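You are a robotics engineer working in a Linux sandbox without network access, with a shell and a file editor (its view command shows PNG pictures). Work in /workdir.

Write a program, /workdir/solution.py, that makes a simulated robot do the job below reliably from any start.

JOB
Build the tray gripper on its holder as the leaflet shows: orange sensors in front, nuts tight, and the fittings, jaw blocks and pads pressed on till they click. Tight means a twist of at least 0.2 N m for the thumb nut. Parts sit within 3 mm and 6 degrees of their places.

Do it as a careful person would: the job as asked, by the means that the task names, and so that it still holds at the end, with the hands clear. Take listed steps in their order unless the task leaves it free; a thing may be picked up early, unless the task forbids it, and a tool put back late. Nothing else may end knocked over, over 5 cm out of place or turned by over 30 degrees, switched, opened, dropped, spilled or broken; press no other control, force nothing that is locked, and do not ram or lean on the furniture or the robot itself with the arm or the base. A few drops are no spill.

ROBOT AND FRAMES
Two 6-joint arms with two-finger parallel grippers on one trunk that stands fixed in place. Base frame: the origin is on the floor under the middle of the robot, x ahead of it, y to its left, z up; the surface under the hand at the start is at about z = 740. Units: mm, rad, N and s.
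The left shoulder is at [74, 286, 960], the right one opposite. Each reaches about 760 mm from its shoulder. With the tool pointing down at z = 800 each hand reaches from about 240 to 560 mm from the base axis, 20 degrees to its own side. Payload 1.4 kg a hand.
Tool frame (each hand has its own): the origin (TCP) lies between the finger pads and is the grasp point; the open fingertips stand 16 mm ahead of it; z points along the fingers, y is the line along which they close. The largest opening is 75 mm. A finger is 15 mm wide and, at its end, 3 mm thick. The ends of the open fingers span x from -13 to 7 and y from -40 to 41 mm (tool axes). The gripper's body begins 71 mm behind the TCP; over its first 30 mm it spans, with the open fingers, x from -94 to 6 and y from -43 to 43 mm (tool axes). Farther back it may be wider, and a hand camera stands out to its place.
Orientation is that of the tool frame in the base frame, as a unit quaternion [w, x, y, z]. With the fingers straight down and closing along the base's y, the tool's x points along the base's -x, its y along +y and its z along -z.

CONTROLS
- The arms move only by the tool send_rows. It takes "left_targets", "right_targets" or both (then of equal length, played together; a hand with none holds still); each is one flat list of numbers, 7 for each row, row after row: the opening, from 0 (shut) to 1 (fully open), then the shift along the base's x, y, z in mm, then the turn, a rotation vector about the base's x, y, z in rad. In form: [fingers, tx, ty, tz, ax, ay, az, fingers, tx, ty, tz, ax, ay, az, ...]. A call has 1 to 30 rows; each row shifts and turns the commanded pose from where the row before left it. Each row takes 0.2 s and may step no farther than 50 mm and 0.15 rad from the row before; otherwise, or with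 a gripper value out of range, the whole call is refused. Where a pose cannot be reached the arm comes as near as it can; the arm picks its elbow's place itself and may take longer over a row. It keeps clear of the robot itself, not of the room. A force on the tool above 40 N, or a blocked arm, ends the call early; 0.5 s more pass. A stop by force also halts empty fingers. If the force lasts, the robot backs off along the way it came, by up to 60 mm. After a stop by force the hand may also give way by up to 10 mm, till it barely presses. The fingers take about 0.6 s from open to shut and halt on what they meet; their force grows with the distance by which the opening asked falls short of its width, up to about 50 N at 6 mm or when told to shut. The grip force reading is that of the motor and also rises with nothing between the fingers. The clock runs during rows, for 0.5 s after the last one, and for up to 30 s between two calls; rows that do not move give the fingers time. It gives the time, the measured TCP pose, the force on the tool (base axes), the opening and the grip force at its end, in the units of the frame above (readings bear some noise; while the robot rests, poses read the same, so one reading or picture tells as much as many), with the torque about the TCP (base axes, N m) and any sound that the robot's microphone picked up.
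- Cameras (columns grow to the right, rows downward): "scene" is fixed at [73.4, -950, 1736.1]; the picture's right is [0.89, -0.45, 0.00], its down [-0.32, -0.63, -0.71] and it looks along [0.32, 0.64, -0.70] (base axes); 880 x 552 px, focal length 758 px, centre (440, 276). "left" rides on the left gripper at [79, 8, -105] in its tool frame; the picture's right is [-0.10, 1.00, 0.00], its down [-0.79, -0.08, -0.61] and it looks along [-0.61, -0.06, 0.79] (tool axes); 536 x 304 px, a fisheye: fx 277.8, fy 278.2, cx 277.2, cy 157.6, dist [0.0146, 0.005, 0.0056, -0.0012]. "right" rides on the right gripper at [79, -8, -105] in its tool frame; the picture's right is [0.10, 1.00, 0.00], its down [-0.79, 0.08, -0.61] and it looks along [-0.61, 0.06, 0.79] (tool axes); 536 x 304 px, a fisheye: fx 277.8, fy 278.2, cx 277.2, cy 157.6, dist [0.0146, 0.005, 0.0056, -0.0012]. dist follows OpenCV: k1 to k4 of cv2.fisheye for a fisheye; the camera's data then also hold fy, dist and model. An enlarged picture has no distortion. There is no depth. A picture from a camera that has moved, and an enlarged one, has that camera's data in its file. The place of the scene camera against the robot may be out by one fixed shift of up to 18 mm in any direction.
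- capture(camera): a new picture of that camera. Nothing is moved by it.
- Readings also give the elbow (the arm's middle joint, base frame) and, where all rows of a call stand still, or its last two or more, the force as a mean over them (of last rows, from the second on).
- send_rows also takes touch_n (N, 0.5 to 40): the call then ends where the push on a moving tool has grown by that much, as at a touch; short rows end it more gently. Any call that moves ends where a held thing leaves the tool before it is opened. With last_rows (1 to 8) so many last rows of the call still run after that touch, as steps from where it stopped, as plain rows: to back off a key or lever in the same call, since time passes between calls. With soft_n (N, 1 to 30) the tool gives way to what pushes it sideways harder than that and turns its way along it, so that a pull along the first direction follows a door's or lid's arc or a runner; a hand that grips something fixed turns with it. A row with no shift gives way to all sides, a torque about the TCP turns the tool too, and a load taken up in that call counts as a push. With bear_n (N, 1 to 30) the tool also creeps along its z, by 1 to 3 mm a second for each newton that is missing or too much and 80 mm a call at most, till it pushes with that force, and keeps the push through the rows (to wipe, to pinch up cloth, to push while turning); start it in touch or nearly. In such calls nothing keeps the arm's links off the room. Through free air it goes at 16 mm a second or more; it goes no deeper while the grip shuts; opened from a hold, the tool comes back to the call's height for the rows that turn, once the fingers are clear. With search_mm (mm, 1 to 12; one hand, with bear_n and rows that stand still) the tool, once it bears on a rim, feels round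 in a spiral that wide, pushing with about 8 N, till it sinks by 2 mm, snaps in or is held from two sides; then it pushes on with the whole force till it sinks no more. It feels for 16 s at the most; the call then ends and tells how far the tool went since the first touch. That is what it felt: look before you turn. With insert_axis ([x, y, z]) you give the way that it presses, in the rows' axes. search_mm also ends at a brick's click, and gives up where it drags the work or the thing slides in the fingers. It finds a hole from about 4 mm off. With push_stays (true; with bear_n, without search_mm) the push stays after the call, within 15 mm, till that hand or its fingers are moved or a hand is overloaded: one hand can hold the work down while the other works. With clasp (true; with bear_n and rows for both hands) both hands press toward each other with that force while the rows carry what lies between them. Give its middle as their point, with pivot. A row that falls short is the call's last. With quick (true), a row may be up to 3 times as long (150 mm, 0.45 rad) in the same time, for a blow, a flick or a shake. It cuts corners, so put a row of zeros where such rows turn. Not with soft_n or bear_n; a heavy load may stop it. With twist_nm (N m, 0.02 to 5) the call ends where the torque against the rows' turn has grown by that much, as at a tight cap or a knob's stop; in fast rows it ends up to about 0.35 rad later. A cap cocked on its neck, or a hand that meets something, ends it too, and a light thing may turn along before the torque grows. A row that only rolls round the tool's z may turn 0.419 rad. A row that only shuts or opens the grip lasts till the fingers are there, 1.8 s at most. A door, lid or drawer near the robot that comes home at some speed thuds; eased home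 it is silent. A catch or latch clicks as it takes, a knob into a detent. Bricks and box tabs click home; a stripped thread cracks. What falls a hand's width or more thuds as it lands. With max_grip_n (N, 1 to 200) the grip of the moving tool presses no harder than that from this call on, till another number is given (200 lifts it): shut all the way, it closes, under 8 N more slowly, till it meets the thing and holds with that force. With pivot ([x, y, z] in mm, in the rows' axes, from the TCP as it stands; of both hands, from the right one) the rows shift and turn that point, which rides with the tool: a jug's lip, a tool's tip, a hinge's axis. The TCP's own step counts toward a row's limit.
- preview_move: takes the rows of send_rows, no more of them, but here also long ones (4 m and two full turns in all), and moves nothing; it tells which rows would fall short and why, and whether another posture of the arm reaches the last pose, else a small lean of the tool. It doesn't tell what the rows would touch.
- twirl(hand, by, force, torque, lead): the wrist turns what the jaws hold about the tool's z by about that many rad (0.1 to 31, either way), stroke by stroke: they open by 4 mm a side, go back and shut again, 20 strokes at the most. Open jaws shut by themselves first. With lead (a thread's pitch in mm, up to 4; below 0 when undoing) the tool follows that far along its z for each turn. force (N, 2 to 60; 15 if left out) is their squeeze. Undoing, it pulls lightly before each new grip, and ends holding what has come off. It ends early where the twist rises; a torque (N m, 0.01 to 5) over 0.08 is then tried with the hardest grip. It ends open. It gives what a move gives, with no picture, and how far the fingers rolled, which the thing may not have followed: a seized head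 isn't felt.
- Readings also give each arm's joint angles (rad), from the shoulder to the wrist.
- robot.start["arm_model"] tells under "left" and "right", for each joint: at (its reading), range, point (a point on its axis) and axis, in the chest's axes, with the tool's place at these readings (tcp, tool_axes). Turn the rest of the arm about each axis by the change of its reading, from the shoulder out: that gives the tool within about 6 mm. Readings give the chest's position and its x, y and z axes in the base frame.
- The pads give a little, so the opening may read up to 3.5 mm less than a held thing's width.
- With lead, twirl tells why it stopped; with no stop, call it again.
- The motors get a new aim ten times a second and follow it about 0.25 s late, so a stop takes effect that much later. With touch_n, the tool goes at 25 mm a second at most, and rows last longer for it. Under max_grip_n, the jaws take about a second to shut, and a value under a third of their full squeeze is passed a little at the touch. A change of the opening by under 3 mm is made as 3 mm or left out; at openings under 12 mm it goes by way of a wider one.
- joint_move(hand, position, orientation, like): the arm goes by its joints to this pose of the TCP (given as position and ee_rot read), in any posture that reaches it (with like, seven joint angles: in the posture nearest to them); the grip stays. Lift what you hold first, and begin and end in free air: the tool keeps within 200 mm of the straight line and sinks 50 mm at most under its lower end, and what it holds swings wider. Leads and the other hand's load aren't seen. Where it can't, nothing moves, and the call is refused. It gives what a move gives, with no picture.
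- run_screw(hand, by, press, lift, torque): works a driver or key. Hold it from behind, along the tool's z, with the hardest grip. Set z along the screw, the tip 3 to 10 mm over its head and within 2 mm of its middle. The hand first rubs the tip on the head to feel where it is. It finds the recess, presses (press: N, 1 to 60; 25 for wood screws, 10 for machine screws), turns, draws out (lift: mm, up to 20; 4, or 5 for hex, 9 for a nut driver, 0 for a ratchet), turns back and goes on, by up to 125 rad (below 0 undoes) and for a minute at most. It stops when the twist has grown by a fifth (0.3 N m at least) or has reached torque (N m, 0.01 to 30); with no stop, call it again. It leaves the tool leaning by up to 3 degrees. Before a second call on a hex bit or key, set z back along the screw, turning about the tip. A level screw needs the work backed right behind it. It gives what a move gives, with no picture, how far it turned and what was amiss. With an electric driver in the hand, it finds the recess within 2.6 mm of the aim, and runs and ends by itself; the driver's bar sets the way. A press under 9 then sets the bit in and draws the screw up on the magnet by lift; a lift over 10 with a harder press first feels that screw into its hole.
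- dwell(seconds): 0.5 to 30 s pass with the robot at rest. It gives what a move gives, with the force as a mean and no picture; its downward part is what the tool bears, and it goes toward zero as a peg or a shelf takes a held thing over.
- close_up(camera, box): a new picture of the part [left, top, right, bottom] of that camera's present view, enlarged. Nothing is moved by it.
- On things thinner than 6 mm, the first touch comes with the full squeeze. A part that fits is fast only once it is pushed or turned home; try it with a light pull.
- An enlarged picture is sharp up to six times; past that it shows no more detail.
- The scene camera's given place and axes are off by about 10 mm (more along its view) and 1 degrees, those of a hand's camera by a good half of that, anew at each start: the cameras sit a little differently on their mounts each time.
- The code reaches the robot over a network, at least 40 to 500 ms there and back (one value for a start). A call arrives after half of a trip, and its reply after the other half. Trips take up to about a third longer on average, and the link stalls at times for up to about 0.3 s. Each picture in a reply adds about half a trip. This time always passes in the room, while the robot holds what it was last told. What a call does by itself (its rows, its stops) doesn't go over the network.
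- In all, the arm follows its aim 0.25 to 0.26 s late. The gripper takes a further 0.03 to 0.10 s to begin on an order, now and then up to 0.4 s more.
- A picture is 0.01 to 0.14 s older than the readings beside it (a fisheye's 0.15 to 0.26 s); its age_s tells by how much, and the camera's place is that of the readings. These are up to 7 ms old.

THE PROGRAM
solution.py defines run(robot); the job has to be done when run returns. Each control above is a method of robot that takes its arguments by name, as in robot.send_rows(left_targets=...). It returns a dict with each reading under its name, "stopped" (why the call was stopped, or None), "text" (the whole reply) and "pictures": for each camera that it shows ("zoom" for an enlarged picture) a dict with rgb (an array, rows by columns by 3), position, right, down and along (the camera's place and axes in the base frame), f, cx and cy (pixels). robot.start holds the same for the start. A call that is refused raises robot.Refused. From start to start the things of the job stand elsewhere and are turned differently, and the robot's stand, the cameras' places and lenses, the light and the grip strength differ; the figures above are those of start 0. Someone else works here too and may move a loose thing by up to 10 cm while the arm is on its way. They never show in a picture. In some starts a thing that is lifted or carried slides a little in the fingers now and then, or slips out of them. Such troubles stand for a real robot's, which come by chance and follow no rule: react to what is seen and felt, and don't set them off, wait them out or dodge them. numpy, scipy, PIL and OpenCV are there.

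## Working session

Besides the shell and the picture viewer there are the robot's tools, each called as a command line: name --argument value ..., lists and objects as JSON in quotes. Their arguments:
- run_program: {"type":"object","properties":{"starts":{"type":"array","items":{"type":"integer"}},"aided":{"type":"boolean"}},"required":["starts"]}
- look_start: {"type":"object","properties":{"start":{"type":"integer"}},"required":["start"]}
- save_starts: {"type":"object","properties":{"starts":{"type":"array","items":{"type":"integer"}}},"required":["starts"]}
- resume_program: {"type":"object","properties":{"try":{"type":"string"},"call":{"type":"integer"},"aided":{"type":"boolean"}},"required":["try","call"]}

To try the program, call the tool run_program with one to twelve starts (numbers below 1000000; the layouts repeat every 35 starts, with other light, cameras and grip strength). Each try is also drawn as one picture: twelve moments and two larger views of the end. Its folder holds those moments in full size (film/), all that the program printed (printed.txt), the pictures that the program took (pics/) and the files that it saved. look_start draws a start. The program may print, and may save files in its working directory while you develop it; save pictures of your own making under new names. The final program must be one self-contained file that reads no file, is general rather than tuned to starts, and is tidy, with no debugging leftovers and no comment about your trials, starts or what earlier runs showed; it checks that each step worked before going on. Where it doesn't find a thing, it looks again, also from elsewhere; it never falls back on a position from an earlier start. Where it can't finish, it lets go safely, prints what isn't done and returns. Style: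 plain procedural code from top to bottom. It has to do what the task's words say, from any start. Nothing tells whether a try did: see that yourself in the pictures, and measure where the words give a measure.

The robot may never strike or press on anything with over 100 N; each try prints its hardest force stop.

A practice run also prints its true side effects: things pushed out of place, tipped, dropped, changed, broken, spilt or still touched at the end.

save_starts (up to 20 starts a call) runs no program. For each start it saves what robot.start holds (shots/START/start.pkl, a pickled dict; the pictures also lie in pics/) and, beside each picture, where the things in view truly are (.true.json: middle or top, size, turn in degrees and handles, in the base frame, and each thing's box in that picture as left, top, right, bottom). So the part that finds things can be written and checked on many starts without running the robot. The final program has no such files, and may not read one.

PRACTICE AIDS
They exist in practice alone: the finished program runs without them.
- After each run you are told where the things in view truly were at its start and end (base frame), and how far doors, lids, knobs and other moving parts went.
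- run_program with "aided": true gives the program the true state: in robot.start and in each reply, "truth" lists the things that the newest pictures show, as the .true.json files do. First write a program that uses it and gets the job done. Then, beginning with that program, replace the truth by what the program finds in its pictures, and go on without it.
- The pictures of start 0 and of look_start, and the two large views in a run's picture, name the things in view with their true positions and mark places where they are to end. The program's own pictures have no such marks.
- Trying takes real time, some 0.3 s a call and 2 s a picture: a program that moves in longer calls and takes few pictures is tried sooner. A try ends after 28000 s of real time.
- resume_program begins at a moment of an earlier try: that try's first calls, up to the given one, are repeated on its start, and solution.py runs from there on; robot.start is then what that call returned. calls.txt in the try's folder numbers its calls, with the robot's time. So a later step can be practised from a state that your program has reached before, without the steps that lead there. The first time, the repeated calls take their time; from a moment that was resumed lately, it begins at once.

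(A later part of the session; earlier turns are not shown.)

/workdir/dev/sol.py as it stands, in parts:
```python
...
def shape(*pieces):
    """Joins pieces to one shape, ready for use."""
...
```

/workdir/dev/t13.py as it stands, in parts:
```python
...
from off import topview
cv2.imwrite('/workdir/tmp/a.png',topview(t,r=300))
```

```bash
cd /workdir; cat src/80_work.py; sed -n 1,62p src/90_run.py
```

```text
# ---------------------------------------------------------------------------------- taking and leaving parts

def look_past_fingers(arm, thing):
    """A close-up of a part and the fingertips."""
    return look_at(arm, np.vstack([corners_of(thing), pose(arm)[:3, 3]]), [thing])


def still_there(pic, thing):
    """Takes in a close look at a part that is about to be gripped; looks for it anew if it is in view and not as thought."""
    doubts = [play(thing, (4, 4, 1), 4) if thing["on"] is None else play(thing, 1, 1.5)]
    doubts += [play(thing, 3, 10)] * (thing["last"] is not None)
    if observe(pic, thing, doubts, pic["arm"], .5 if thing["on"] else max(.6 - 2 * world["lenience"], .5)):
        return True
    if len(in_view(pic, SHAPES[thing["kind"]], relation(thing, pic["arm"]["camera"])[0], bodies(but=[thing]))[0]) < 20:
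        return True
    thing["misses"] += 1
    if thing["on"] is None or thing["misses"] > 2:
        before = pose(thing)
        forget(thing)
        recognise(pic, [thing["kind"]])
        if not thing["known"]:
            find_fallen(pic, thing, [before])
    return False


def hold(arm, thing, leg):
    """Takes in that the fingers have shut on a part, which centres it and squares it to their faces."""
    attach(thing, arm, leg["spin"])
    A = adjoint(leg["grip"])
    loosen(thing, A @ spread(np.zeros(3), (.25, 2, .25), (2.5, .6, 2.5)) @ A.T)
    B = adjoint(inverse(leg["grip"]))
    weight = np.diag([0, .15 ** -2, 0, (.3 * DEG) ** -2, 0, (.3 * DEG) ** -2])
    correct_relation(thing, arm, inverse(leg["grip"]), B.T @ weight @ B)
    arm.update(holds=thing, width=leg["width"])
    loosen(thing, play(thing, 8 * length(leg["skew"]), length(leg["skew"]) / 2 / DEG))


def back_off(arm):
    glide(arm, pose(arm) @ shift(-BACK_OFF * Z), rest=2)


def take(thing, leg):
    """Grips a part as planned and lifts it free. Tells whether the hand holds it."""
    arm, opening = leg["arm"], opening_for(leg["width"], leg["skew"])
    planned = pose(thing) @ leg["spin"] @ leg["grip"]
    if not travel(arm, planned @ shift(-BACK_OFF * Z), opening):
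        return False
    pic = look_past_fingers(arm, thing)
    if not still_there(pic, thing) or thing["on"] is None and turn_over(pic, thing):
        return False
    tool = pose(thing) @ leg["spin"] @ leg["grip"]
    if length(tool[:3, 3] - planned[:3, 3]) > 2.5:
        cost = tool_costs(arm["name"], tool[None], opening, way_out_of(thing), bodies(but=[thing]), leg["slack"] + .5)[0]
        if not np.isfinite(cost):
            return False
        glide(arm, tool @ shift(-.8 * BACK_OFF * Z))
    if glide(arm, tool @ shift(-2 * Z), 10)["stopped"] or not still_there(look_past_fingers(arm, thing), thing):
        back_off(arm)
        return False
    creep(arm, pose(thing) @ leg["spin"] @ leg["grip"], .8)
    if corners_of(thing)[:, 2].max() < TABLE + 9:
        push(arm, -5 * Z, 3, 1.5)
    way_out = way_out_of(thing)
    set_jaws(arm, 0)
    if not -4.5 < arm["gap"] - leg["width"] < 1.5 + 25 * length(leg["skew"]):
        set_jaws(arm, opening)
        back_off(arm)
        return False
    hold(arm, thing, leg)
    glide(arm, shift(way_out) @ pose(arm), 10, rest=0)
    check_load(arm, pose(arm)[:3, 3], arm)
    return arm["holds"] is thing


def let_go(arm, on=None):
    """Opens the fingers, and backs off the part that they held."""
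    thing, arm["holds"] = arm["holds"], None
    attach(thing, on)
    set_jaws(arm, opening_for(arm["width"]))
    back_off(arm)


def nudge(thing):
    """Pushes a part that cannot be gripped to a better place, where it then has to be found.
    Tells whether there is a way to try."""
    choice, before = plan_nudge(thing, 1) or plan_nudge(thing, 2), middle(thing)
    if choice is None:
        return False
    arm, tool, way, place = choice
    if travel(arm, shift(15 * Z) @ tool, 0) and still_there(look_past_fingers(arm, thing), thing):
        tool = shift(middle(thing) - before) @ tool
        creep(arm, shift(4 * Z) @ tool, 1.)
        if corners_of(thing)[:, 2].max() < TABLE + 15 and push(arm, -14 * Z, 3, 2):
            send(arm, [shift(3 * Z) @ arm["read"]])
        else:
            creep(arm, tool, 1.)
        push(arm, way, 14, 5)
        glide(arm, shift(15 * Z - 4 * unit(way)) @ pose(arm))
        forget(thing)
        thing["last"] = place
    return True


def tool_for(arm, T):
    """The tool frames that bring the held part to T."""
    return T @ inverse(relation(arm["holds"], arm)[0])


def leaving_costs(arm, places, way_out):
    """What it costs to leave the held part, as it now sits in the fingers, at these frames."""
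    return tool_costs(arm["name"], tool_for(arm, places), opening_for(arm["width"]), way_out, bodies(but=[arm["holds"]]), 1.7)


def slips(arm):
    """The covariances of a short slide of the held part between the fingers, and of a long one downward."""
    A, down = adjoint(inverse(relation(arm["holds"], arm)[0])), np.r_[pose(arm)[2, :3] * [1, 0, 1], 0, 0, 0]
    short = spread(np.zeros(3), (2.5, .1, 2.5), (.3, 6, .3))
    return [A @ covariance @ A.T for covariance in (short, 2 * short + 100 * np.outer(down, down))]


def check_load(arm, points, viewer, trusted=False):
    """Lets an arm's camera look at the held part and at these points near it. Tells whether the part showed."""
    thing, eye, hand = arm["holds"], pose(viewer["camera"])[:3, 3], (hand_shape(arm["gap"]), pose(arm))
    if thing is None or viewer is not arm and hidden(eye, corners_of(thing), bodies([thing]) + [hand]).mean() > .8:
        return False
    pic = look_at(viewer, np.vstack([corners_of(thing), corners_of(thing) - 10 * Z, points]), least=70 if viewer is arm else 45)
    loosen(thing, slips(arm)[0] / 150)
    return observe(pic, thing, [] if trusted else slips(arm), None if viewer is arm else arm)


def set_down(arm, target):
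    """Sets the held part down on the table at that frame. Tells whether it did."""
    thing = arm["holds"]
    if not any(arm["holds"] and travel(arm, tool_for(arm, shift(height * Z) @ target)) for height in (30, 20)):
        return False
    check_load(arm, target[:3, 3], arm)
    if arm["holds"] is None or not np.isfinite(leaving_costs(arm, target[None], 20 * Z)[0]):
        return False
    glide(arm, tool_for(arm, shift(4 * Z) @ target), 10, rest=0)
    if arm["holds"]:
        push(arm, -9 * Z, 4, 2.5)
    if arm["holds"] is None:
        return False
    let_go(arm)
    put(thing, None, resting(thing["kind"], target, *middle(thing)[:2]), np.eye(6))
    put(thing, None, pose(thing), play(thing, (2, 2, .3), (.3, .3, 2)))
    return True


def put_away(arm):
    """Sets the held part down wherever it can; if need be in any attitude, and from a little above. A plate goes back
    into its stand if it can. Tells whether the hand is empty."""
    thing = arm["holds"]
    for _, slot in KIT["stand"] if thing["kind"] == "plate" else ():
        step = {"kind": "plate", "under": "stand", "on": things("stand")[0], "seat": slot}
        if arm["holds"] and all(t is thing or length((pose(t) - seat_of(step))[:3, 3]) > 20 for t in things("plate")):
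            install(arm, step)
    if arm["holds"] is None:
        return True
    kind, spots = thing["kind"], free_spots(thing)
    ways = LAYOVERS[kind] + [(rest, 12) for rest in KINDS[kind]["rests"]]
    ways += [(about(Y, tilt * DEG) @ relation(thing, arm)[0], 20) for tilt in (175, 155)]
    places = np.array([resting(kind, about(Z, yaw * DEG) @ rest, *spot)
                       for rest, _ in ways for spot in spots for yaw in range(0, 360, 30)])
    spins = spins_of(kind)[::2 if KINDS[kind]["sides"] > 2 else 1]
    prices = np.repeat([price for _, price in ways], len(places) // len(ways) * len(spins)) + 0.
    places = (places[:, None] @ spins).reshape(-1, 4, 4)
    for height in (0, 0, 0, 6, 6, 14):
        costs = leaving_costs(arm, shift(height * Z) @ places, 30 * Z) + prices
        best = costs.argmin()
        if np.isfinite(costs[best]) and set_down(arm, shift(height * Z) @ places[best]) or arm["holds"] is None:
            break
        prices += 4 * (length(places[:, :2, 3] - places[best, :2, 3]) < 60)
    return arm["holds"] is None


# ---------------------------------------------------------------------------------- putting parts in

def mouth_of(step):
    """Points round the place at which a part enters its seat."""
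    return apply(seat_of(step), np.array([[-12, -12, 0], [12, 12, 0]]) + KINDS[step["kind"]]["travel"] * Z)


def allow_for_lean(step):
    """A plate is loose in its slot, so it may have tilted since it was last seen."""
    if step["under"] == "plate":
        loosen(step["on"], spread(np.zeros(3), 0, (1.2, 0, 0)))


def look_at_mouth(arm, step):
    """Lets both cameras look at the part that an arm holds and at its seat. Tells whether the part showed."""
    points = mouth_of(step)
    if step["under"] == "plate":
        points = np.vstack([points, apply(seat_of(step), [[-32, 0, -35], [32, 0, -35]])])
    allow_for_lean(step)
    seen = check_load(arm, points, arm)
    return check_load(arm, points, other_arm(arm), seen and SHAPES[step["kind"]]["radius"] < 35) or seen


def height_over(step, thing):
    """How far a part still has to go into its seat."""
    return (inverse(seat_of(step)) @ pose(thing))[2, 3]


def in_line(step, thing, within=5.):
    """Whether a part is on its seat's axis, to within so many mm and degrees."""
    T = inverse(seat_of(step)) @ pose(thing)
    return length(T[:2, 3]) < within and T[2, 2] > np.cos(1.3 * within * DEG)


def clicked(step):
    return step["kind"] in CLICKING and world["clicks"] > step["clicks"]


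def can_leave(arm, step, spin, beyond=12.):
    """Whether the hand has room to put the part in as it now holds it, from that far before the seat."""
    return arm["holds"] is not None and np.isfinite(leaving_costs(arm, (seat_of(step) @ spin)[None], way_to(step, beyond))[0])


def bring(arm, step):
    """Takes the held part before its seat and looks at both. Gives the spin that it is to go in with, or None."""
    spins = spins_of(step["kind"], True)
    for _ in range(2):
        if arm["holds"] is None:
            return None
        turned = angle_between(pose(arm["holds"]), seat_of(step) @ spins)
        costs = leaving_costs(arm, seat_of(step) @ spins, way_to(step)) + .3 * turned
        if not np.isfinite(costs.min()):
            return None
        spin = spins[costs.argmin()]
        heights = (44, 37, 26, 19)[2 * (step["kind"] != "plate"):]
        beyond = next((b for b in heights if can_leave(arm, step, spin, b)), 12)
        if not travel(arm, tool_for(arm, shift(way_to(step, beyond)) @ seat_of(step) @ spin)):
            return None
        if look_at_mouth(arm, step) and can_leave(arm, step, spin):
            return spin
    return None


def aim(arm, step, spin):
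    """Sets the held part close before the mouth of its seat, and takes its bearings there. Tells whether it got there."""
    thing, depth = arm["holds"], KINDS[step["kind"]]["travel"]
    for _ in range(3):
        height = height_over(step, thing)
        if height < depth + 1.5:
            glide(arm, shift(way_to(step, 3.5 - height)) @ pose(arm))
        else:
            if not in_line(step, thing, 2.5):
                glide(arm, tool_for(arm, seat_of(step) @ shift(max(height + 2, depth + 6) * Z) @ spin))
            if arm["holds"]:
                glide(arm, tool_for(arm, shift(way_to(step, 3.5)) @ seat_of(step) @ spin), touch_n=8)
        look_at_mouth(arm, step)
        if not can_leave(arm, step, spin):
            return False
        if height_over(step, thing) < depth + 8 and in_line(step, thing):
            return True
    return False


def push_in(arm, step, force):
    """Pushes the held part along its seat's axis. Gives how far it still has to go."""
    thing = arm["holds"]
    if thing is None:
        return np.inf
    push(arm, -seat_of(step)[:3, 2] * (height_over(step, thing) + 4 + 1.2 * force), force, 3 if force < 10 else 4.5)
    shake(arm, 0, force / 20)
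    return height_over(step, thing)


def lean_in(arm, step, force, ahead=0., wiggle=0.):
    """Presses the held part along its seat's axis. Gives how far it still has to go."""
    if arm["holds"]:
        lean(arm, -force * seat_of(step)[:3, 2], pose(arm["holds"])[:3, 3], ahead, wiggle)
    return height_over(step, arm["holds"]) if arm["holds"] else np.inf


def find_mouth(arm, step, spin):
    """Tries the held part at the mouth of its seat and then round it, with a new look each time, till it goes in.
    Tells whether it is in the mouth or on its rim."""
    depth, around = KINDS[step["kind"]]["travel"], about(Z, (np.arange(3) + world["random"].random()) * 2 * np.pi / 3)[:, :3, 0]
    for aside in [0 * X, 0 * X, *(around * ((2.4, 1.2, 0) if step["kind"] == "pad" else 1.7))]:
        if arm["holds"] is None or not aim(arm, step, spin):
            return False
        tip = relation(arm["holds"], arm)[0][:3, 3]
        creep(arm, tool_for(arm, seat_of(step) @ shift(aside + (depth + 2) * Z) @ spin), .6, tip)
        sunk = depth - lean_in(arm, step, 6, 4, 4)
        if sunk > 3.2 or sunk > 1.2 and depth - lean_in(arm, step, 6, 2, 3) > 3.8:
            break
    return arm["holds"] is not None


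def slide_in(arm, step):
    """Slides the held part into its seat as far as it goes lightly, and eases it where it sticks; not by feeling round
    inside a jaw, which would lever that off. Tells whether it got there, or near enough to be pressed home."""
    thing, depth, stalls = arm["holds"], KINDS[step["kind"]]["travel"], 0
    height, deep_enough = push_in(arm, step, 6), KINDS[step["kind"]].get("resists", 0) + 1.8
    while arm["holds"] and height > deep_enough and stalls < 3 and in_line(step, thing, 7) and not clicked(step):
        if stalls == 1 and (step["under"] != "jaw" or height > depth - 4):
            send(arm, rest=2, bear_n=9, search_mm=8, insert_axis=(-seat_of(step)[:3, 2]).tolist())
        else:
            lean_in(arm, step, 10 + 2 * stalls, wiggle=3)
        before, height = height, push_in(arm, step, 6)
        if height > max(before - 2, deep_enough):
            look_at_mouth(arm, step)
            height, stalls = height_over(step, thing), stalls + 1
    near_enough = max(deep_enough, min(depth / 2.5, 10))
    return arm["holds"] is not None and (height <= near_enough and in_line(step, thing, 7) or clicked(step))


def look_at_seat(arm, thing, step, views=0, edges=.5):
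    """Looks at a part that is on its seat. With views, it uses both cameras, and if need be so many more places.
    Tells whether the part showed."""
    doubts = [spread(np.zeros(3), (.35, .35, high), 3) for high in (4, KINDS[step["kind"]]["travel"] / 2)]
    doubts, been, seen = [without_spin(step["kind"], doubt) for doubt in doubts], [pose(arm["camera"])[:3, 3]], False
    allow_for_lean(step)
    for i in range(2 + views):
        if viewer := (arm, other_arm(arm))[i] if i < 2 else go_and_see(corners_of(thing), been, [thing]):
            pic = look_at(viewer, corners_of(thing), [thing], 45 if viewer["parked"] or i else 70)
            seen |= observe(pic, thing, doubts[:1 + (i > 1)], viewer, edges)
        if seen and (i or not views):
            break
    return seen and height_over(step, thing) > -3


def find_on_seat(arm, thing, step, spin=np.eye(4), edges=.5):
    """Looks how a part that was let go sits on its seat, and forgets its place if it is not there. Tells whether it is."""
    depth = np.clip(height_over(step, thing), 0, KINDS[step["kind"]].get("thread", 0))
    sigma = spread(np.zeros(3), (.25, .25, .5), KINDS[step["kind"]].get("play", (1, 1, .6)))
    put(thing, step["on"], step["seat"] @ shift(depth * Z) @ spin, without_spin(step["kind"], sigma))
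    if not (look_at_seat(arm, thing, step, 3, edges) or clicked(step)):
        forget(thing)
    elif step["kind"] != "nut":
        attach(thing, step["on"], inverse(spin))
    return thing["known"]


def nut_strokes(thing, step):
    """The best arm to turn a nut with, and the tool's frames in the seat's from the start to the end of a stroke."""
    grips, costs = grips_of("nut"), station_costs(thing, seat_of(step), 8 * Z, True)
    totals = np.cumsum([np.roll(costs, k, axis=-1) for k in range(14)], axis=0)
    counts = np.arange(14)[:, None, None, None]
    costs = totals / (counts + 1) + grips["costs"][:, None] + 35 / (counts + 1e-3)
    count, hand, grip, first = np.unravel_index(costs[2:].argmin(), costs[2:].shape)
    if not np.isfinite(costs[2:].min()):
        return None, None
    angles = (first - np.linspace(0, count + 2, 2 * count + 5)) * 15 * DEG
    return world[HANDS[hand]], about(Z, angles) @ grips["frames"][grip]


def nut_readings(arm, step, tools, height):
    return [reading_for(arm, seat_of(step) @ shift(height * Z) @ T) for T in tools]


def run_down(arm, step, tools, height, press):
    """Turns a nut down by quick strokes, by up to two turns and not all the way."""
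    gain = (len(tools) - 1) * 7.5 / 360 * PITCH
    tools = tools[np.linspace(0, len(tools) - 1, (len(tools) + 1) // 3 + 1).round().astype(int)]
    for _ in range(int(np.clip(height - .4, gain, 2.2 * PITCH) / gain + 1e-6)):
        turning = [arm["read"]] + nut_readings(arm, step, tools[1:], height - press)
        height -= gain
        back = nut_readings(arm, step, tools[-2::-1], height)
        if send(arm, turning + turning[-1:] * 2 + back, shut=range(len(turning) + 1), quick=True)["stopped"]:
            set_jaws(arm, 75 * arm["opening"])
            break


def twist_home(arm, step, tools, height):
    """Turns a nut on by slow strokes. Tells whether it resisted twice in a row."""
    opening, stops = arm["opening"] * 75, 0
    for _ in range(int(100 / len(tools)) + 2):
        set_jaws(arm, 0)
        stopped = send(arm, nut_readings(arm, step, tools[1::1], height), twist_nm=.3 + .1 * (stops > 0))["stopped"]
        stops = stops + 1 if stopped and "torque" in stopped else 0
        set_jaws(arm, opening)
        here = np.argmin([miss(arm, seat_of(step) @ T)[1] for T in tools])
        height = max(height - here * 7.5 / 360 * PITCH, 0)
        send(arm, nut_readings(arm, step, [*tools[here:0:-2], tools[0]], height), quick=True)
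        if stops == 2:
            return True
    return False


def tighten(thing, step):
    """Screws down a nut that is on its stud. Tells whether it is tight."""
    arm, tools = nut_strokes(thing, step)
    if arm is None or not travel(arm, seat_of(step) @ shift(height_over(step, thing) * Z) @ tools[0] @ shift(-BACK_OFF * Z), 39):
        return False
    before, tight = np.inf, False
    for _ in range(14):
        loosen(thing, spread(np.zeros(3), (.1, .1, 1), (.2, .2, 15)))
        if not look_at_seat(arm, thing, step):
            break
        height = height_over(step, thing)
        if tight and height < .7:
            back_off(arm)
            return True
        start = seat_of(step) @ shift(height * Z) @ tools[0]
        far = miss(arm, start)[0] > 6
        creep(arm, start, 1.5)
        if miss(arm, start)[0] > 4:
            break
        if far:
            continue
        if height > 1:
            run_down(arm, step, tools, height, 2 * (height > 4 and not .3 < before - height < 4))
        tight, before = height <= 1 and twist_home(arm, step, tools, height), height
    back_off(arm)
    return False


def press_on_top(thing, step, forces):
    """Presses on a part that is on its seat with the shut fingertips, ever harder till it clicks."""
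    axis, top = seat_of(step)[:3, 2], SHAPES[step["kind"]]["high"][2]
    tools = fingertip_frames((top + 4) * Z)
    costs = np.array([tool_costs(hand, pose(thing) @ tools, 0., 12 * axis, bodies(but=[thing]), 1) for hand in HANDS])
    costs += 6 * (1 + tools[:, 2, 2])
    hand, best = np.unravel_index(costs.argmin(), costs.shape)
    arm = world[HANDS[hand]]
    if not np.isfinite(costs.min()) or not travel(arm, shift(12 * axis) @ pose(thing) @ tools[best], 0):
        return
    observe(look_at(arm, corners_of(thing), [thing]), thing)
    creep(arm, pose(thing) @ tools[best], 1.)
    push(arm, -(height_over(step, thing) + 12) * axis, 5)
    for force in forces:
        if not clicked(step):
            lean(arm, -force * axis, apply(pose(thing), top * Z))
    glide(arm, shift(25 * axis) @ pose(thing) @ tools[best], rest=2)
    find_on_seat(arm, thing, step)


def look_along_plate(arm, pad, step):
    """Looks at a pad, its plate and its jaw from the front, where the plate's lean shows best.
    Gives the pad's frame as it would be on an upright plate."""
    plate, holder = step["on"], things("holder")[0]
    views = pose(holder) @ step["place"] @ np.array([shift((-away, 0, up)) @ about(Y, (180 - tilt) * DEG)
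                                                     for away in (100, 130) for up in (10, 30) for tilt in (20, 30)])
    costs = tool_costs(arm["name"], views, 75., 10 * Z, bodies())
    if np.isfinite(costs.min()) and travel(arm, views[costs.argmin()], 75):
        allow_for_lean(step)
        pic = look_at(arm, np.vstack([corners_of(pad), corners_of(plate["on"])]), [pad, plate])
        observe(pic, plate)
        observe(pic, pad)
    else:
        look_at_seat(arm, pad, step, 1)
    return pose(holder) @ step["place"]


def straighten(pad, step):
    """Pinches a pad that is on its plate, where it should be, till the plate stands upright in its slot."""
    (arm, grip), opening = step["grip"], 32
    for _ in range(5 if pad["known"] else 0):
        upright = look_along_plate(arm, pad, step)
        if abs((inverse(upright) @ pose(pad))[1, 3]) < 1.5 or not travel(arm, upright @ grip @ shift(-BACK_OFF * Z), opening):
            return
        if not glide(arm, upright @ grip @ shift(-2 * Z), touch_n=8)["stopped"]:
            for _ in range(2):
                observe(look_at(arm, corners_of(pad), [pad]), pad)
                creep(arm, upright @ grip, .5)
            set_jaws(arm, 0)
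            set_jaws(arm, opening)
        back_off(arm)


def install(arm, step):
    """Puts the held part into its seat and lets go. Tells whether it is there."""
    thing, grip = arm["holds"], inverse(relation(arm["holds"], arm)[0])
    tip = inverse(grip)[:3, 3]
    step.update(clicks=world["clicks"], grip=(arm, grip))
    for _ in range(3):
        spin = bring(arm, step)
        if spin is None:
            break
        step["grip"] = arm, spin @ inverse(relation(thing, arm)[0])
        if find_mouth(arm, step, spin) and slide_in(arm, step):
            for force in PRESSES if step["kind"] in CLICKING else ():
                if not clicked(step) and height_over(step, thing) > -2.5:
                    lean_in(arm, step, force)
            if arm["holds"]:
                let_go(arm, step["on"])
                return find_on_seat(arm, thing, step, spin)
        if arm["holds"]:
            glide(arm, shift(way_to(step, max(14 - height_over(step, thing), 5 - KINDS[step["kind"]]["travel"]))) @ pose(arm), 8)
    if arm["holds"] or length(apply(pose(arm), tip) - mouth_of(step).mean(0)) > 20 + KINDS[step["kind"]]["travel"]:
        return False
    set_jaws(arm, opening_for(arm["width"]))
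    back_off(arm)
    put(thing, step["on"], step["seat"] @ shift(KINDS[step["kind"]].get("thread", 0) * Z), np.eye(6))
    return find_on_seat(arm, thing, step, edges=.65)


def make_fast(thing, step):
    """Tightens a nut, or presses on a part that is not yet home. Tells whether all is well with the part."""
    if step["kind"] == "nut":
        return tighten(thing, step) or thing["known"] and tighten(thing, step)
    for tries in range(3):
        if clicked(step) if step["kind"] in CLICKING else thing["known"] and height_over(step, thing) < 2.1:
            return True
        if tries < 2 and thing["known"] and height_over(step, thing) < KINDS[step["kind"]]["travel"] - 2:
            press_on_top(thing, step, PRESSES[1:] if step["kind"] in CLICKING else PRESSES[:1])
    return False


# ---------------------------------------------------------------------------------- the job

def begin(robot):
    """Sets up the estimate from the first readings and pictures."""
    world.clear()
    world.update(robot=robot, x=np.zeros(0), P=np.zeros((0, 0)), random=np.random.default_rng(0), pictures=0, clicks=0, thuds=0,
                 grips={}, lenience=0., green=np.zeros(len(TABLE_GRID)),
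                 unseen=np.where((np.abs(TABLE_GRID[:, 1]) < 520) & (TABLE_GRID[:, 0] < 740), 1, .1))
    world.update({hand: new_arm(hand) for hand in HANDS})
    note(robot.start)
    for hand in HANDS:
        arm, data = world[hand], robot.start["pictures"][hand]
        arm.update(camera=new_thing("camera"), lens=lens_of(data), green=table_colour(data["rgb"]))
        put(arm["camera"], arm, inverse(arm["read"]) @ camera_frame(data), spread(np.zeros(3), (4, 4, 8), .65))
    world["things"] = [new_thing(kind) for kind in FIXTURES + tuple(step[0] for step in STEPS)]
    world["steps"] = [{"kind": kind, "place": place, "under": under, "part": None} for kind, place, under in STEPS]
    for hand in HANDS:
        pic = read_picture(world[hand], robot.start["pictures"][hand])
        observe_fingers(pic)
        take_bearings(pic)
        recognise(pic, FIXTURES)
        note_table(pic)


def take_a_leg(step, thing, leg):
    """Takes a part to its seat, or a leg of its way there. Tells whether that went as planned."""
    if not take(thing, leg):
        return False
    if not leg["final"]:
        return set_down(leg["arm"], leg["target"])
    if install(leg["arm"], step) and make_fast(thing, step):
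        step["part"], thing["done"] = thing, True
    return thing["done"]


def fit_part(step):
    """Brings a part to its seat, and tries again in other ways after a mishap. Tells whether it sits there."""
    kind, grips = step["kind"], grips_of(step["kind"])
    shunned, mishaps, world["lenience"] = np.zeros((2, len(grips["frames"]))), 0, 0.
    for _ in range(24):
        seek([kind], 40)
        choice = next_leg(step, shunned)
        loose = [t for t in candidates(kind) if t["on"] is None]
        if choice is None and not loose:
            return False
        if choice is None or mishaps >= 3 and choice[0]["on"] is None:
            mishaps = 0
            if not nudge(choice[0] if choice else loose[0]):
                forget(choice[0] if choice else loose[0])
            continue
        thing, leg = choice
        worked = take_a_leg(step, thing, leg)
        if step["part"] or leg["arm"]["holds"] and not put_away(leg["arm"]):
            break
        if not worked:
            mishaps += leg["slack"] > 0
            world["lenience"] = min(world["lenience"] + .015, .1)
            shunned[HANDS.index(leg["arm"]["name"])] += 1.5 * (grips["frames"][:, :3, 2] @ leg["grip"][:3, 2] > .97)
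    return step["part"] is not None


def make_way():
```

```bash
cd /workdir; cat src/70_motion.py; cat dev/hook.py
```

```text
# ---------------------------------------------------------------------------------- moving

def tool_reading(reply, hand):
    w, x, y, z = reply[hand + "_ee_rot"]
    return frame(Rotation.from_quat([x, y, z, w]).as_matrix(), reply[hand + "_position"])


def listen(reply):
    """Counts the thuds, and the parts that have clicked home and not popped off again."""
    heard = str(reply.get("heard", ""))
    world["clicks"] += heard.count("snap") + heard.count("click") - heard.count("pop")
    world["thuds"] += "thud" in heard


def note(reply):
    """Takes over the readings of a reply."""
    for hand in HANDS:
        arm = world[hand]
        arm.update(read=tool_reading(reply, hand), gap=reply[hand + "_finger_gap"], force=np.array(reply[hand + "_force"]))
        if arm["holds"] and arm["gap"] < max(arm["width"] - 5, 1):
            forget(arm["holds"])
            arm["holds"] = None
    listen(reply)


def send(arm, frames=(), rest=1, shut=(), start=None, **options):
    """Sends the tool through frames, given as it would read them, with the fingers shut in those rows.
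    Its aim is taken to be at start, or else where it is. Gives the last reply."""
    hand, before = arm["name"], arm["read"]
    frames = np.array([before if start is None else start, *frames])
    steps = [np.r_[b[:3, 3] - a[:3, 3], turn_vector(b[:3, :3] @ a[:3, :3].T)] for a, b in zip(frames, frames[1:])]
    rows = []
    for i, step in enumerate(steps + [np.zeros(6)] * rest):
        parts = int(max(length(step[:3]) / 49, length(step[3:]) / .148) / (3 if options.get("quick") else 1)) + 1
        rows += [[arm["opening"] * (i not in shut), *map(float, step / parts)]] * parts
    for i in range(0, len(rows), 30):
        reply = world["robot"].send_rows(**{hand + "_targets": sum(rows[i:i + 30], [])}, **options)
        note(reply)
        if reply["stopped"]:
            break
    free = len(frames) > 1 and start is None and not reply["stopped"]
    q = joints_for(hand, frames if free else np.array([before, arm["read"]]), as_read=True)[0]
    for change in np.diff(q, axis=0):
        arm["lag"] = np.clip(arm["lag"] + change / .0016, -1, 1)
    shake(arm, np.abs(q[-1] - q[0]).max(), .02)
    return reply


def set_jaws(arm, gap):
    arm["opening"] = float(gap) / 75
    return send(arm)


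def glide(arm, goal, pace=14., **options):
    """Moves the tool straight to a frame, by that many mm a row."""
    start, end = arm["read"], reading_for(arm, goal)
    count = int(max(length(end[:3, 3] - start[:3, 3]) / pace, angle_between(start, end) / .08)) + 1
    return send(arm, between(start, end, count), **options)


def miss(arm, goal, point=16 * Z):
    """How far a point of the tool is from where it would be with the tool at goal, and the angle between the two."""
    T = pose(arm)
    return length(apply(T, point) - apply(goal, point)), angle_between(T, goal)


def creep(arm, goal, within, point=16 * Z):
    """Glides to a frame, and corrects once more if the joints' friction leaves the tool off it."""
    for _ in range(2):
        distance, angle = miss(arm, goal, point)
        if distance < within and angle < within * DEG:
            break
        share = 1 - .25 * (distance < 2)
        if glide(arm, pose(arm) @ twist(share * untwist(inverse(pose(arm)) @ goal)))["stopped"]:
            break


def push(arm, way, force, pace=3.):
    """Moves the tool by up to way, until it meets that force. Tells whether it did."""
    start, count = arm["read"], int(length(way) / pace) + 1
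    if send(arm, shift(np.outer(np.arange(1, count + 1) / count, way)) @ start, 0, touch_n=force)["stopped"]:
        return True
    beyond = start[:3, 3] + way - arm["read"][:3, 3]
    if length(beyond) > 2.5:
        send(arm, shift(np.outer([-.5, -1], beyond)) @ arm["read"], 0)
    return False


def lean(arm, force, point, ahead=0., wiggle=0.):
    """Goes a few mm ahead, presses with a point of the tool, wiggles sideways by so many mm, and eases off again.
    Each joint's aim is set off by just what it gives under that force, so nothing is twisted or pushed aside."""
    hand, as_read = arm["name"], arm["read"] @ inverse(pose(arm))
    force = as_read[:3, :3] @ force
    there = shift(ahead * unit(force)) @ arm["read"]
    q = joints_for(hand, there, as_read=True)[0]
    _, points, axes = skeleton(hand, q, as_read=True)
    give = np.cross(axes, apply(as_read, point) - points) @ force / STIFFNESS
    give = np.clip(q + give, np.minimum(q, LOWEST), np.maximum(q, HIGHEST)) - q
    count = int(max(length(force) / 6 + 1, np.abs(give).sum() / .1)) + 1
    aims = [*between(arm["read"], there, 2)] if ahead else []
    aims += [*skeleton(hand, q + np.outer(np.arange(1, count + 1) / count, give), as_read=True)[0]]
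    if wiggle:
        circle = turn(np.outer(np.arange(9) * 2 * np.pi / 5, unit(force))) @ unit(np.cross(force, X))
        aims += [*(shift(wiggle * np.r_[.5, .7, .8, .9, 1, 1, 1, 1, 0][:, None] * circle) @ aims[-1])]
    if not send(arm, aims, start=arm["read"])["stopped"]:
        send(arm, between(aims[-1], arm["read"], count), 0, start=aims[-1])


def follow(arm, path):
    """Goes along true joint values, more slowly round their corners and with a load. Tells whether it got through;
    where the arm is held back, its aim is taken back too."""
    hand, q, pace = arm["name"], [path[0]], 22 if arm["holds"] else 44
    for a, b in zip(path, path[1:]):
        T = skeleton(hand, np.linspace(a, b, 41))[0]
        turns = angle_between(T[1:], T[:-1])
        way = np.r_[0, np.cumsum(np.maximum(length(np.diff(T[:, :3, 3], axis=0)) / pace, turns / .13))]
        spent = np.r_[0, np.cumsum(np.diff(way) / np.minimum(.4 + .6 * np.minimum(way[1:], way[-1] - way[:-1]), 1))]
        q += list(np.linspace(a, b, 41)[0] + np.outer(
            np.interp(np.linspace(0, spent[-1], int(spent[-1]) + 2)[1:], spent, np.linspace(0, 1, 41)), b - a))
    biases = np.linspace(bias_of(arm), bias_of(arm, reading_for(arm, skeleton(hand, path[-1])[0])), len(q))
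    aims = skeleton(hand, np.array(q) - biases, as_read=True)[0][1:]
    reply = send(arm, aims, rest=2)
    short, at_limit = length(aims[-1][:3, 3] - arm["read"][:3, 3]), joints_for(hand, arm["read"], as_read=True)[1] < .04
    if not reply["stopped"] and (short > (6 if at_limit else 12) or "leant on" in reply["text"]):
        send(arm, [arm["read"]], start=aims[-1])
        return False
    return not reply["stopped"]


def fingers_free(arm, gap):
    """Whether the fingers can go to that gap where they are, and meet nothing."""
    room = robot_clearance(arm["name"], np.tile(pose(arm), (9, 1, 1)), np.linspace(arm["gap"], gap, 9), bodies(), 3)
    return room.min() > min(2, room[0] - .5)


def travel(arm, goal, gap=None):
    """Takes the tool to a frame on a free way, with the other arm parked; without a frame, parks it.
    Sets empty fingers to gap on the way."""
    other = other_arm(arm)
    if not other["parked"] and goal is not None:
        travel(other, None)
    if gap is not None and not fingers_free(arm, gap) and not travel(arm, None):
        return False
    arm["parked"] = goal is None
    goal = skeleton(arm["name"], PARKED[arm["name"]])[0] if goal is None else goal
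    load = arm["holds"]
    if gap is not None and gap < arm["gap"] - 20:
        set_jaws(arm, gap)
    elif gap is not None:
        arm["opening"] = float(gap) / 75
    for _ in range(2):
        path = find_path(arm, goal, max(arm["gap"], gap or 0))
        if path is None or arm["holds"] is not load:
            return False
        if follow(arm, path) and miss(arm, goal)[0] < 6:
            return arm["holds"] is load
    return False


# ---------------------------------------------------------------------------------- looking

def snap(arm, pixels=None, least=45):
    """A picture of an arm's camera: the whole view, or a close-up that takes in these pixels of it.
    A picture is older than its readings, so the arm is first given time to settle."""
    robot, hand = world["robot"], arm["name"]
    time.sleep(.3)
    world["pictures"] += 1
    if pixels is None:
        reply = robot.capture(camera=hand)
    else:
        size = arm["lens"]["size"]
        low, high = np.clip(pixels.min(0), 0, size), np.clip(pixels.max(0), 0, size)
        half = int(np.clip((high - low).max() / 2 + 8, least, size[1] / 2))
        centre = np.clip((low + high) / 2, half, size - half).astype(int)
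        reply = robot.close_up(camera=hand, box=np.r_[centre - half, centre + half].tolist())
    listen(reply)
    return read_picture(arm, reply["pictures"][hand if pixels is None else "zoom"])


def look_at(arm, points, but=(), least=70):
    """A close-up of points in the base frame, with the bearings that it gives taken in."""
    pic = snap(arm, project(arm["lens"], apply(inverse(pose(arm["camera"])), points)), least)
    observe_fingers(pic)
    take_bearings(pic, but)
    return pic


def corners_of(thing):
    return apply(pose(thing), SHAPES[thing["kind"]]["corners"])


def missing():
    """The kinds of which some thing's place is not known, those that are easily told first. A fixture comes with its parts."""
    kinds = [kind for kind in KINDS if any(t["kind"] == kind and not t["known"] for t in world["things"])]
    return [kind for kind in kinds if not any(part == kind for fixture in kinds for part, _ in KIT.get(fixture, ()))]


def sight(arm, T, points, obstacles=None):
    """How well, from 0 to 1, an arm's camera sees points with the tool at the frames T. With obstacles, for one frame."""
    camera = T @ arm["camera"]["base"]
    seen = apply(inverse(camera), points)
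    pixels = project(arm["lens"], seen)
    well = inside(arm["lens"], pixels, 25) * (pixels[..., 1] < arm["lens"]["centre"][1] + 20)
    well = well * np.clip(1.7 - length(seen) / 300, 0, 1)
    return well if obstacles is None else well * ~hidden(camera[:3, 3], points, obstacles + [(hand_shape(75), T)])


def go_and_see(points, been, but=()):
    """Takes the camera that can do it best to a new place from which these points show. Gives its arm, or None."""
    views, obstacles = [], bodies(but)
    for arm in (world[hand] for hand in HANDS if not world[hand]["holds"]):
        q = world["random"].uniform((-1.4, -.4, .6, 0, -.8, -1.6), (1.4, 1.3, 2.4, 1.4, .8, 1.6), (6000, 6))
        tools = skeleton(arm["name"], q)[0]
        eyes = tools @ arm["camera"]["base"]
        fine = (tools[:, 2, 3] > TABLE + 90) & (tools[:, 0, 3] > 240) & (eyes[:, 2, 2] < -.5)
        tools = tools[fine & np.all([length(eyes[:, :3, 3] - eye) > 110 for eye in been + [0 * Z]], axis=0)]
        tools = tools[np.argsort(-sight(arm, tools, points).mean(1) + .1 * length(tools[:, :3, 3] - points.mean(0)) / 300)[:60]]
        tools = tools[robot_clearance(arm["name"], tools, 75., bodies() + hazards(), 30) > 25][:14]
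        views += [(sight(arm, T, points, obstacles).mean() + .05 * (not arm["parked"]), arm, T) for T in tools]
    for _, arm, T in sorted(views, key=lambda view: -view[0])[:3]:
        if travel(arm, T, 75):
            been.append(pose(arm["camera"])[:3, 3])
            return arm
    return None


def lookout_points():
    """The points of TABLE_GRID, lifted out of the fixtures."""
    covered = np.any([distance_to(body, apply(inverse(T), TABLE_GRID)) < 2 for body, T in bodies()], axis=0)
    return TABLE_GRID + 24 * covered[:, None] * Z


def inspect(arm, pic):
    """Recognises the fixtures in a whole view, and loose parts in close-ups of the spots that are left."""
    observe_fingers(pic)
    if take_bearings(pic):
        forget_the_gone(pic)
    free = recognise(pic, [kind for kind in missing() if kind in FIXTURES])
    note_table(pic)
    eye = pose(arm["camera"])[:3, 3]
    world["unseen"] *= 1 - .8 * sight(arm, pose(arm), lookout_points(), bodies())
    for pixels, _ in blobs(pic, (free > 1) & (pic["colours"][0][..., GREEN] == 0))[:14]:
        distance = length(table_points(pic, pixels).mean(0) - eye)
        if not missing() or distance > 480 or (free[tuple(pixels.astype(int).T[::-1])] > 0).mean() < .4:
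            continue
        close = snap(arm, pixels, int(np.clip(18000 / distance, 45, 70)))
        take_bearings(close)
        recognise(close, missing())
        free = open_pixels(pic)


def inspect_for(arm, pic, thing):
    """Takes close-ups of the places in a whole view at which a fallen part may lie."""
    body, tried = SHAPES[thing["kind"]], []
    for fit in fallen_fits(pic, thing["kind"], []):
        place = apply(fit["T"], body["middle"])
        if len(tried) < 4 and all(length(place - other) > 30 for other in tried):
            tried.append(place)
            if find_fallen(look_at(arm, apply(fit["T"], body["corners"]), least=55), thing, [fit["T"]]):
                return


def viewpoints():
    """Tool frames, high over the table, from which the cameras see all of it."""
    rows = ((270, 990, 0), (400, 975, 12), (500, 955, 28))
    order = ((0, 170), (0, 420), (1, 420), (1, 170), (2, 170), (2, 420))
    return [(world[hand], shift((rows[i][0], side * y, rows[i][1])) @ about(Y, (180 - rows[i][2]) * DEG))
            for hand, side in (("right", -1), ("left", 1)) for i, y in order]


def survey():
    """Looks over the whole table for all things."""
    for arm, T in viewpoints():
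        if missing() and travel(arm, T, 75):
            inspect(arm, snap(arm))
    seek(FIXTURES, 20)
    seek(KINDS, 4)


def seek(kinds, views):
    """Looks where missing things are most likely to be, from ever new places, ever more widely and less strictly,
    until all of these kinds are found."""
    been = []
    for view in range(views):
        lost = [t for t in world["things"] if t["kind"] in kinds and t["kind"] in missing() and not t["known"]]
        if not lost:
            return
        points = lookout_points()
        odds = sum(.05 if t["last"] is None else .004 + np.exp(-.5 * (length((points - t["last"])[:, :2]) / 75) ** 2)
                   for t in lost)
        odds = (odds * world["unseen"]) ** (8 / (8 + view)) * (within_table(points) > -1)
        del been[:-12]
        if arm := go_and_see(world["random"].choice(points, 120, p=odds / odds.sum()), been):
            pic = snap(arm)
            inspect(arm, pic)
            for thing in lost:
                if not thing["known"] and thing["kind"] not in FIXTURES:
                    inspect_for(arm, pic, thing)
        world["lenience"] = min(world["lenience"] + .015, .1)


# ---- dev hook
import os,pickle,time,json,traceback,sys
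NAMES={'adapter plate':'adapter','gripper head':'head','dowel pin':'dowel','finger plate':'plate','lock pin':'pin','tray sensor':'sensor','rubber buffer':'buffer','thumb nut':'nut','air fitting':'fitting','jaw block':'jaw','finger pad':'pad'}
np.set_printoptions(precision=2,suppress=True,linewidth=200)
D=dict(calls=0,t0=time.time(),pic=None,key=None,truth={},clock=0,depth=0,n=0)
_log=open('log.txt','w',buffering=1)
def L(*a): print(f"{time.time()-D['t0']:6.1f} c{D['calls']}"+' '*(1+D['depth']),*a,file=_log)
def _key(r): return 'k%.1f_%d_%d'%(r['clock'],sum(r['left_position'])*10,sum(r['right_position'])*10)
def _nearest(r):
    import glob
    fs=sorted(glob.glob('/workdir/snaps/k*.pkl'),key=os.path.getmtime)[::-1];best=None
    for f in fs:
        c,a,b=map(float,os.path.basename(f)[1:-4].split('_'))
        if abs(a-sum(r['left_position'])*10)<60 and abs(b-sum(r['right_position'])*10)<60:
            w=pickle.load(open(f,'rb'));d=sum(length(w[h]['read'][:3,3]-r[h+'_position']) for h in HANDS)+abs(c-r['clock'])/100
            if best is None or d<best[0]: best=(d,f,w)
    L('RESUME',best[:2]);return best[2]
def overlay(pic,rgb):
    im=cv2.convertScaleAbs(np.asarray(rgb)[...,::-1].copy(),alpha=1.25)
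    for t in things()+[pic['arm']]:
        body=pic['hand'] if t['kind']=='hand' else SHAPES[t['kind']]
        C=relation(t,pic['arm']['camera'])[0]
        if not inside(pic,project(pic,apply(C,body['edges'][::3,:3]))).any(): continue
        p,d,_=in_view(pic,body,C,bodies(but=[t]))
        col=(0,0,255) if t.get('seen')==pic['no'] else (0,255,255)
        for a in project(pic,apply(C,p)): cv2.circle(im,tuple(int(v) for v in a*16),14,col,-1,cv2.LINE_AA,4)
    return im
def flush():
    if D['pic'] is not None:
        pic,rgb,n=D['pic'];D['pic']=None;os.makedirs('ov',exist_ok=True)
        cv2.imwrite('ov/%03d.jpg'%n,overlay(pic,rgb),[1,88])
def desc(T): return f"{T[:3,3].round(1)} yaw{np.arctan2(T[1,0],T[0,0])/DEG:.1f} tilt{np.arccos(np.clip(T[2,2],-1,1))/DEG:.1f}"
class Rob:
    def __init__(s,r): s.r=r;s.start=r.start;s.Refused=r.Refused
    def __getattr__(s,name):
        def f(**k):
            if time.time()-D['t0']>D.get('cap',5400) or D['n']>D.get('pics',420): raise KeyError('dev cap')
            flush();r=D['via'](s.r,name,k) if 'via' in D else getattr(s.r,name)(**k);D['calls']+=1
            if 'pictures' in r and r['pictures']: D['shown']=r.get('truth')
            for t in r.get('truth') or []: D['truth'].setdefault(NAMES.get(t['name'],t['name']),{})[tuple(t.get('centre',()))]=t
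            D['last']=r
            if 'clock' in r:
                D['key']=_key(r);D['keycall']=D['calls'];D['clock']=r['clock']
                h=k.get('hand') or ('left' if 'left_targets' in k else 'right');rows=np.reshape(k.get(h+'_targets',np.zeros(7)),(-1,7))
                opt={a:(np.round(b,2).tolist() if isinstance(b,list) else b) for a,b in k.items() if 'targets' not in a}
                known=('left','right','clock','chest','stopped','text','pictures','truth')
                extra={a:b for a,b in r.items() if not a.startswith(known)}
                L(name[:5],h[0],f"n{len(rows)} o{rows[0,0]*75:.0f}",rows[:,1:4].sum(0).round(1),opt or '','->',f"t{r['clock']:.1f}",r[h+'_position'],'F',r[h+'_force'],'T',r[h+'_torque'],'gap',r[h+'_finger_gap'],r[h+'_gripper_force'],(r['stopped'] or '').replace('; the commanded pose is now the measured one',' [reset]').replace("the force on the tool changed by as much as was asked; the commanded pose now lies on the row's line, as far along as the tool got",'TOUCH').replace('stopped in ','').replace(' (right hand)','').replace(' (left hand)',''),extra or '')
                tx=[l for l in r['text'].split('\n') if l.strip() and not l.startswith(('left','right','clock','chest','stopped'))]
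                tx+=[l for l in r['text'].split('\n') if 'since the first' in l and l not in tx]
                if tx: L('   TEXT',' | '.join(tx)[:700])
            elif 'heard' in r['text']: L('   TEXT',r['text'][:300])
            return r
        return f
_rp=read_picture
def read_picture(arm,data):
    flush();pic=_rp(arm,data);D['n']+=1;D['pic']=(pic,data['rgb'],D['n']);pic['no']=world['pictures'];L('PIC',D['n'],arm['name'][0],'fish' if 'dist' in pic else 'zoom f%.0f'%pic['f'][0])
    if os.path.exists('/workdir/dev/KEEP'):
        os.makedirs('st',exist_ok=True);pickle.dump((_state(),arm['name'],{**{k:v for k,v in data.items() if k!='rgb'},'truth':D.get('shown')},cv2.imencode('.png',np.asarray(data['rgb']))[1]),open('st/%03d.pkl'%D['n'],'wb'))
    return pic
_tf=try_fit
def try_fit(pic,thing,*extra):
    f=_tf(pic,thing,*extra)
    if f:
        C=relation(thing,pic['arm']['camera'])[0];m=SHAPES[thing['kind']]['middle'];d=pose(pic['arm']['camera'])[:3,:3]@(apply(f['C'],m)-apply(C,m))
        L('   fit',thing['kind'],('wide' if extra[0][thing['at']].any() else 'wobble') if extra else '',f"n{f['count']} e{f['edges']:.2f} c{f['colours']:.2f} s{f['surprise']:.1f} r{f['reach']:.0f}",d.round(1),f"{length(turn_vector(C[:3,:3].T@f['C'][:3,:3]))/DEG:.1f}deg")
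    return f
def _state():
    w={k:v for k,v in world.items() if k not in('robot','grips')};w['P']=w['P'].copy();return w
def _short(a):
    if isinstance(a,dict): return a.get('name') or a.get('kind') or ('leg' if 'grip' in a else 'pic')
    if isinstance(a,np.ndarray): return desc(a) if a.shape==(4,4) else a.round(2) if a.size<7 else 'arr'
    return round(a,2) if isinstance(a,float) else a if isinstance(a,(int,str,bool,type(None),np.bool_)) else type(a).__name__
def trace(name,snap=False,after=None):
    g=globals()
    if name not in g: return
    f=g[name]
    def w(*a,**k):
        if snap and D['key']:
            os.makedirs('/workdir/snaps',exist_ok=True);pickle.dump(_state(),open(f"/workdir/snaps/{D['key']}.pkl",'wb'));L('SNAP call',D['keycall'])
        L('>',name,*[_short(x) for x in a]);D['depth']+=1
        try: r=f(*a,**k)
        finally: D['depth']-=1
        L('<',name,_short(r),after(r,*a) if after else '');return r
    g[name]=w
trace('settle',after=lambda r,p,t,f:f"{desc(pose(t))} mid {middle(t).round(1)} n{f['count']} e{f['edges']:.2f} c{f['colours']:.2f} sc{f['scale']:.2f}")
for _n in('survey','travel','take','set_down','install','tighten','twist_home','put_away','slide_in','find_mouth','bring','press_on_top','check_load','go_and_see','make_fast','nudge','straighten','aim','review','make_way'): trace(_n)
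trace('find_fallen',after=lambda r,p,t,s:f"{desc(pose(t))} mid {middle(t).round(1)} on {t['on'] and t['on']['kind']}" if r else '')
trace('push_in',after=lambda r,arm,step,f:desc(inverse(seat_of(step))@pose(arm['holds'])) if arm['holds'] else '')
trace('lean_in',after=lambda r,arm,step,*f:desc(inverse(seat_of(step))@pose(arm['holds'])) if arm['holds'] else '')
trace('find_on_seat',after=lambda r,arm,t,step,*a:desc(inverse(seat_of(step))@pose(t)))
trace('forget')
trace('look_at_seat',after=lambda r,arm,t,step,*d:desc(inverse(seat_of(step))@pose(t)))
trace('fit_part',True)
def tdesc(T): return f"t{np.degrees(np.arccos(np.clip(-T[2,2],-1,1)))*(1 if T[2,0]<=0.01 else -1):.0f}s{np.degrees(np.arcsin(np.clip(abs(T[2,1]),0,1))):.0f}"
def _leg(t,r): return f"{middle(t).round()} cost{r['cost']:.1f} {r['arm']['name']} w{r['width']} sl{r['slack']} sk{r['skew'][0]/DEG:.0f},{r['skew'][1]/DEG:.0f} {tdesc(pose(t)@r['spin']@r['grip'])}>{tdesc(r['target']@r['grip'])} "+('final' if r['final'] else desc(r['target']))
trace('next_leg',after=lambda r,*a:_leg(*r) if r else '')
trace('way_aside',after=lambda r,t:_leg(t,r) if r else '')
def report():
    for t in things():
        tr=D['truth'].get(t['kind']);m=middle(t)
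        if tr:
            c=min(tr,key=lambda c:length(m-c));L('TRUTH',t['kind'],desc(pose(t)),'err',(m-c).round(1),'true',c,tr[c].get('yaw'),tr[c].get('tilt'))
        else: L('EST',t['kind'],desc(pose(t)))
    L('missing',missing());print('missing',missing())
def main(): build();finish()
def run(robot):
    rob=Rob(robot)
    try:
        if robot.start.get('clock',0)>0:
            world.clear();world.update(_nearest(robot.start),robot=rob,grips={});note(robot.start);D['key']=_key(robot.start);D['keycall']=0
        else: begin(rob)
        main()
    except Exception: L(traceback.format_exc());print(traceback.format_exc()[-900:])
    flush();report();print('real %.0f s, clock %.0f, calls %d, pics %d'%(time.time()-D['t0'],D['clock'],D['calls'],D['n']))
```

```bash
cd /workdir; for s in 21 22 27 31; do echo "== $s"; grep -v "capture$\|close_up$\|send_rows$" runs/029_start$s/calls.txt | cut -c1-150 | head -50; done; head -5 runs/029_start21/calls.txt; ls runs/029_start21/pics | head -6
```

```text
== 21
== 22
== 27
== 31
1 4.5 s send_rows
2 6.2 s send_rows
3 6.7 s capture
4 7.5 s close_up
5 8.4 s close_up
000_left.json
000_left.png
000_right.json
000_right.png
000_scene.json
000_scene.png
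```

```bash
cd /workdir; ls runs/029_start21/pics | grep png | tr '\n' ' ' | cut -c1-6000 | tr ' ' '\n' | awk 'NR%12==0' | tr '\n' ' '; cat runs/029_start21/pics/$(ls runs/029_start21/pics | grep json | tail -1); awk '$4!="send_rows"{n++; if($2>800 && n%8==0) print n,$0}' runs/029_start21/calls.txt | tr '\n' ';'
```

```text
017_right.png 046_zoom.png 088_zoom.png 133_zoom.png 177_zoom.png 214_zoom.png 281_zoom.png 323_zoom.png 391_zoom.png 432_zoom.png 465_zoom.png 506_zoom.png 549_zoom.png 587_zoom.png 619_right.png 637_zoom.png 657_right.png 675_right.png 696_right.png 715_zoom.png 733_right.png 750_zoom.png 769_zoom.png 789_right.png 808_right.png 827_right.png 845_right.png 863_zoom.png {"position": [559.7, -239.0, 1037.6], "right": [0.9917, -0.0528, 0.1171], "down": [-0.0686, -0.9886, 0.1345], "along": [0.1087, -0.1415, -0.984], "f": 1134.5, "cx": 33.3, "cy": 562.8, "age_s": 0.189}144 462 818.1 s close_up;152 485 848.3 s close_up;160 509 897.9 s close_up;168 538 944.2 s close_up;176 561 978.5 s close_up;184 573 1007.7 s close_up;192 586 1039.8 s capture;200 597 1066.8 s close_up;208 609 1099.9 s close_up;216 621 1129.9 s close_up;224 635 1171.0 s capture;232 648 1199.6 s capture;240 659 1234.2 s capture;248 670 1263.0 s close_up;256 682 1292.5 s capture;264 694 1325.2 s capture;272 706 1350.8 s capture;280 718 1381.3 s capture;288 731 1403.5 s close_up;296 743 1433.3 s close_up;304 756 1471.8 s capture;312 767 1504.5 s close_up;320 779 1537.3 s close_up;328 791 1568.0 s close_up;336 801 1593.1 s close_up;
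```

```bash
cd /workdir; cat > dev/sheet.py <<'E'
import sys,glob,cv2,numpy as np,os
run,a,b=sys.argv[1],int(sys.argv[2]),int(sys.argv[3]);cols=int(sys.argv[4]) if len(sys.argv)>4 else 8;S=int(sys.argv[5]) if len(sys.argv)>5 else 190;st=int(sys.argv[6]) if len(sys.argv)>6 else 1
fs=sorted(glob.glob(f'/workdir/runs/{run}/pics/*.png'),key=lambda f:int(os.path.basename(f).split('_')[0]))[a:b:st]
out=np.zeros((-(-len(fs)//cols)*S,cols*S,3),np.uint8)
for i,f in enumerate(fs):
    im=cv2.imread(f);k=S/max(im.shape[:2]);im=cv2.resize(im,None,fx=k,fy=k,interpolation=cv2.INTER_AREA)[:S,:S]
    im=cv2.convertScaleAbs(im,alpha=1.2)
    cv2.putText(im,f'{a+i*st}:'+os.path.basename(f)[:5],(2,12),0,.42,(0,255,255),1)
    out[i//cols*S:i//cols*S+im.shape[0],i%cols*S:i%cols*S+im.shape[1]]=im
cv2.imwrite('/workdir/tmp/a.png',out)
E
python3 dev/sheet.py 029_start21 160 216
```

```text
(no output)
```

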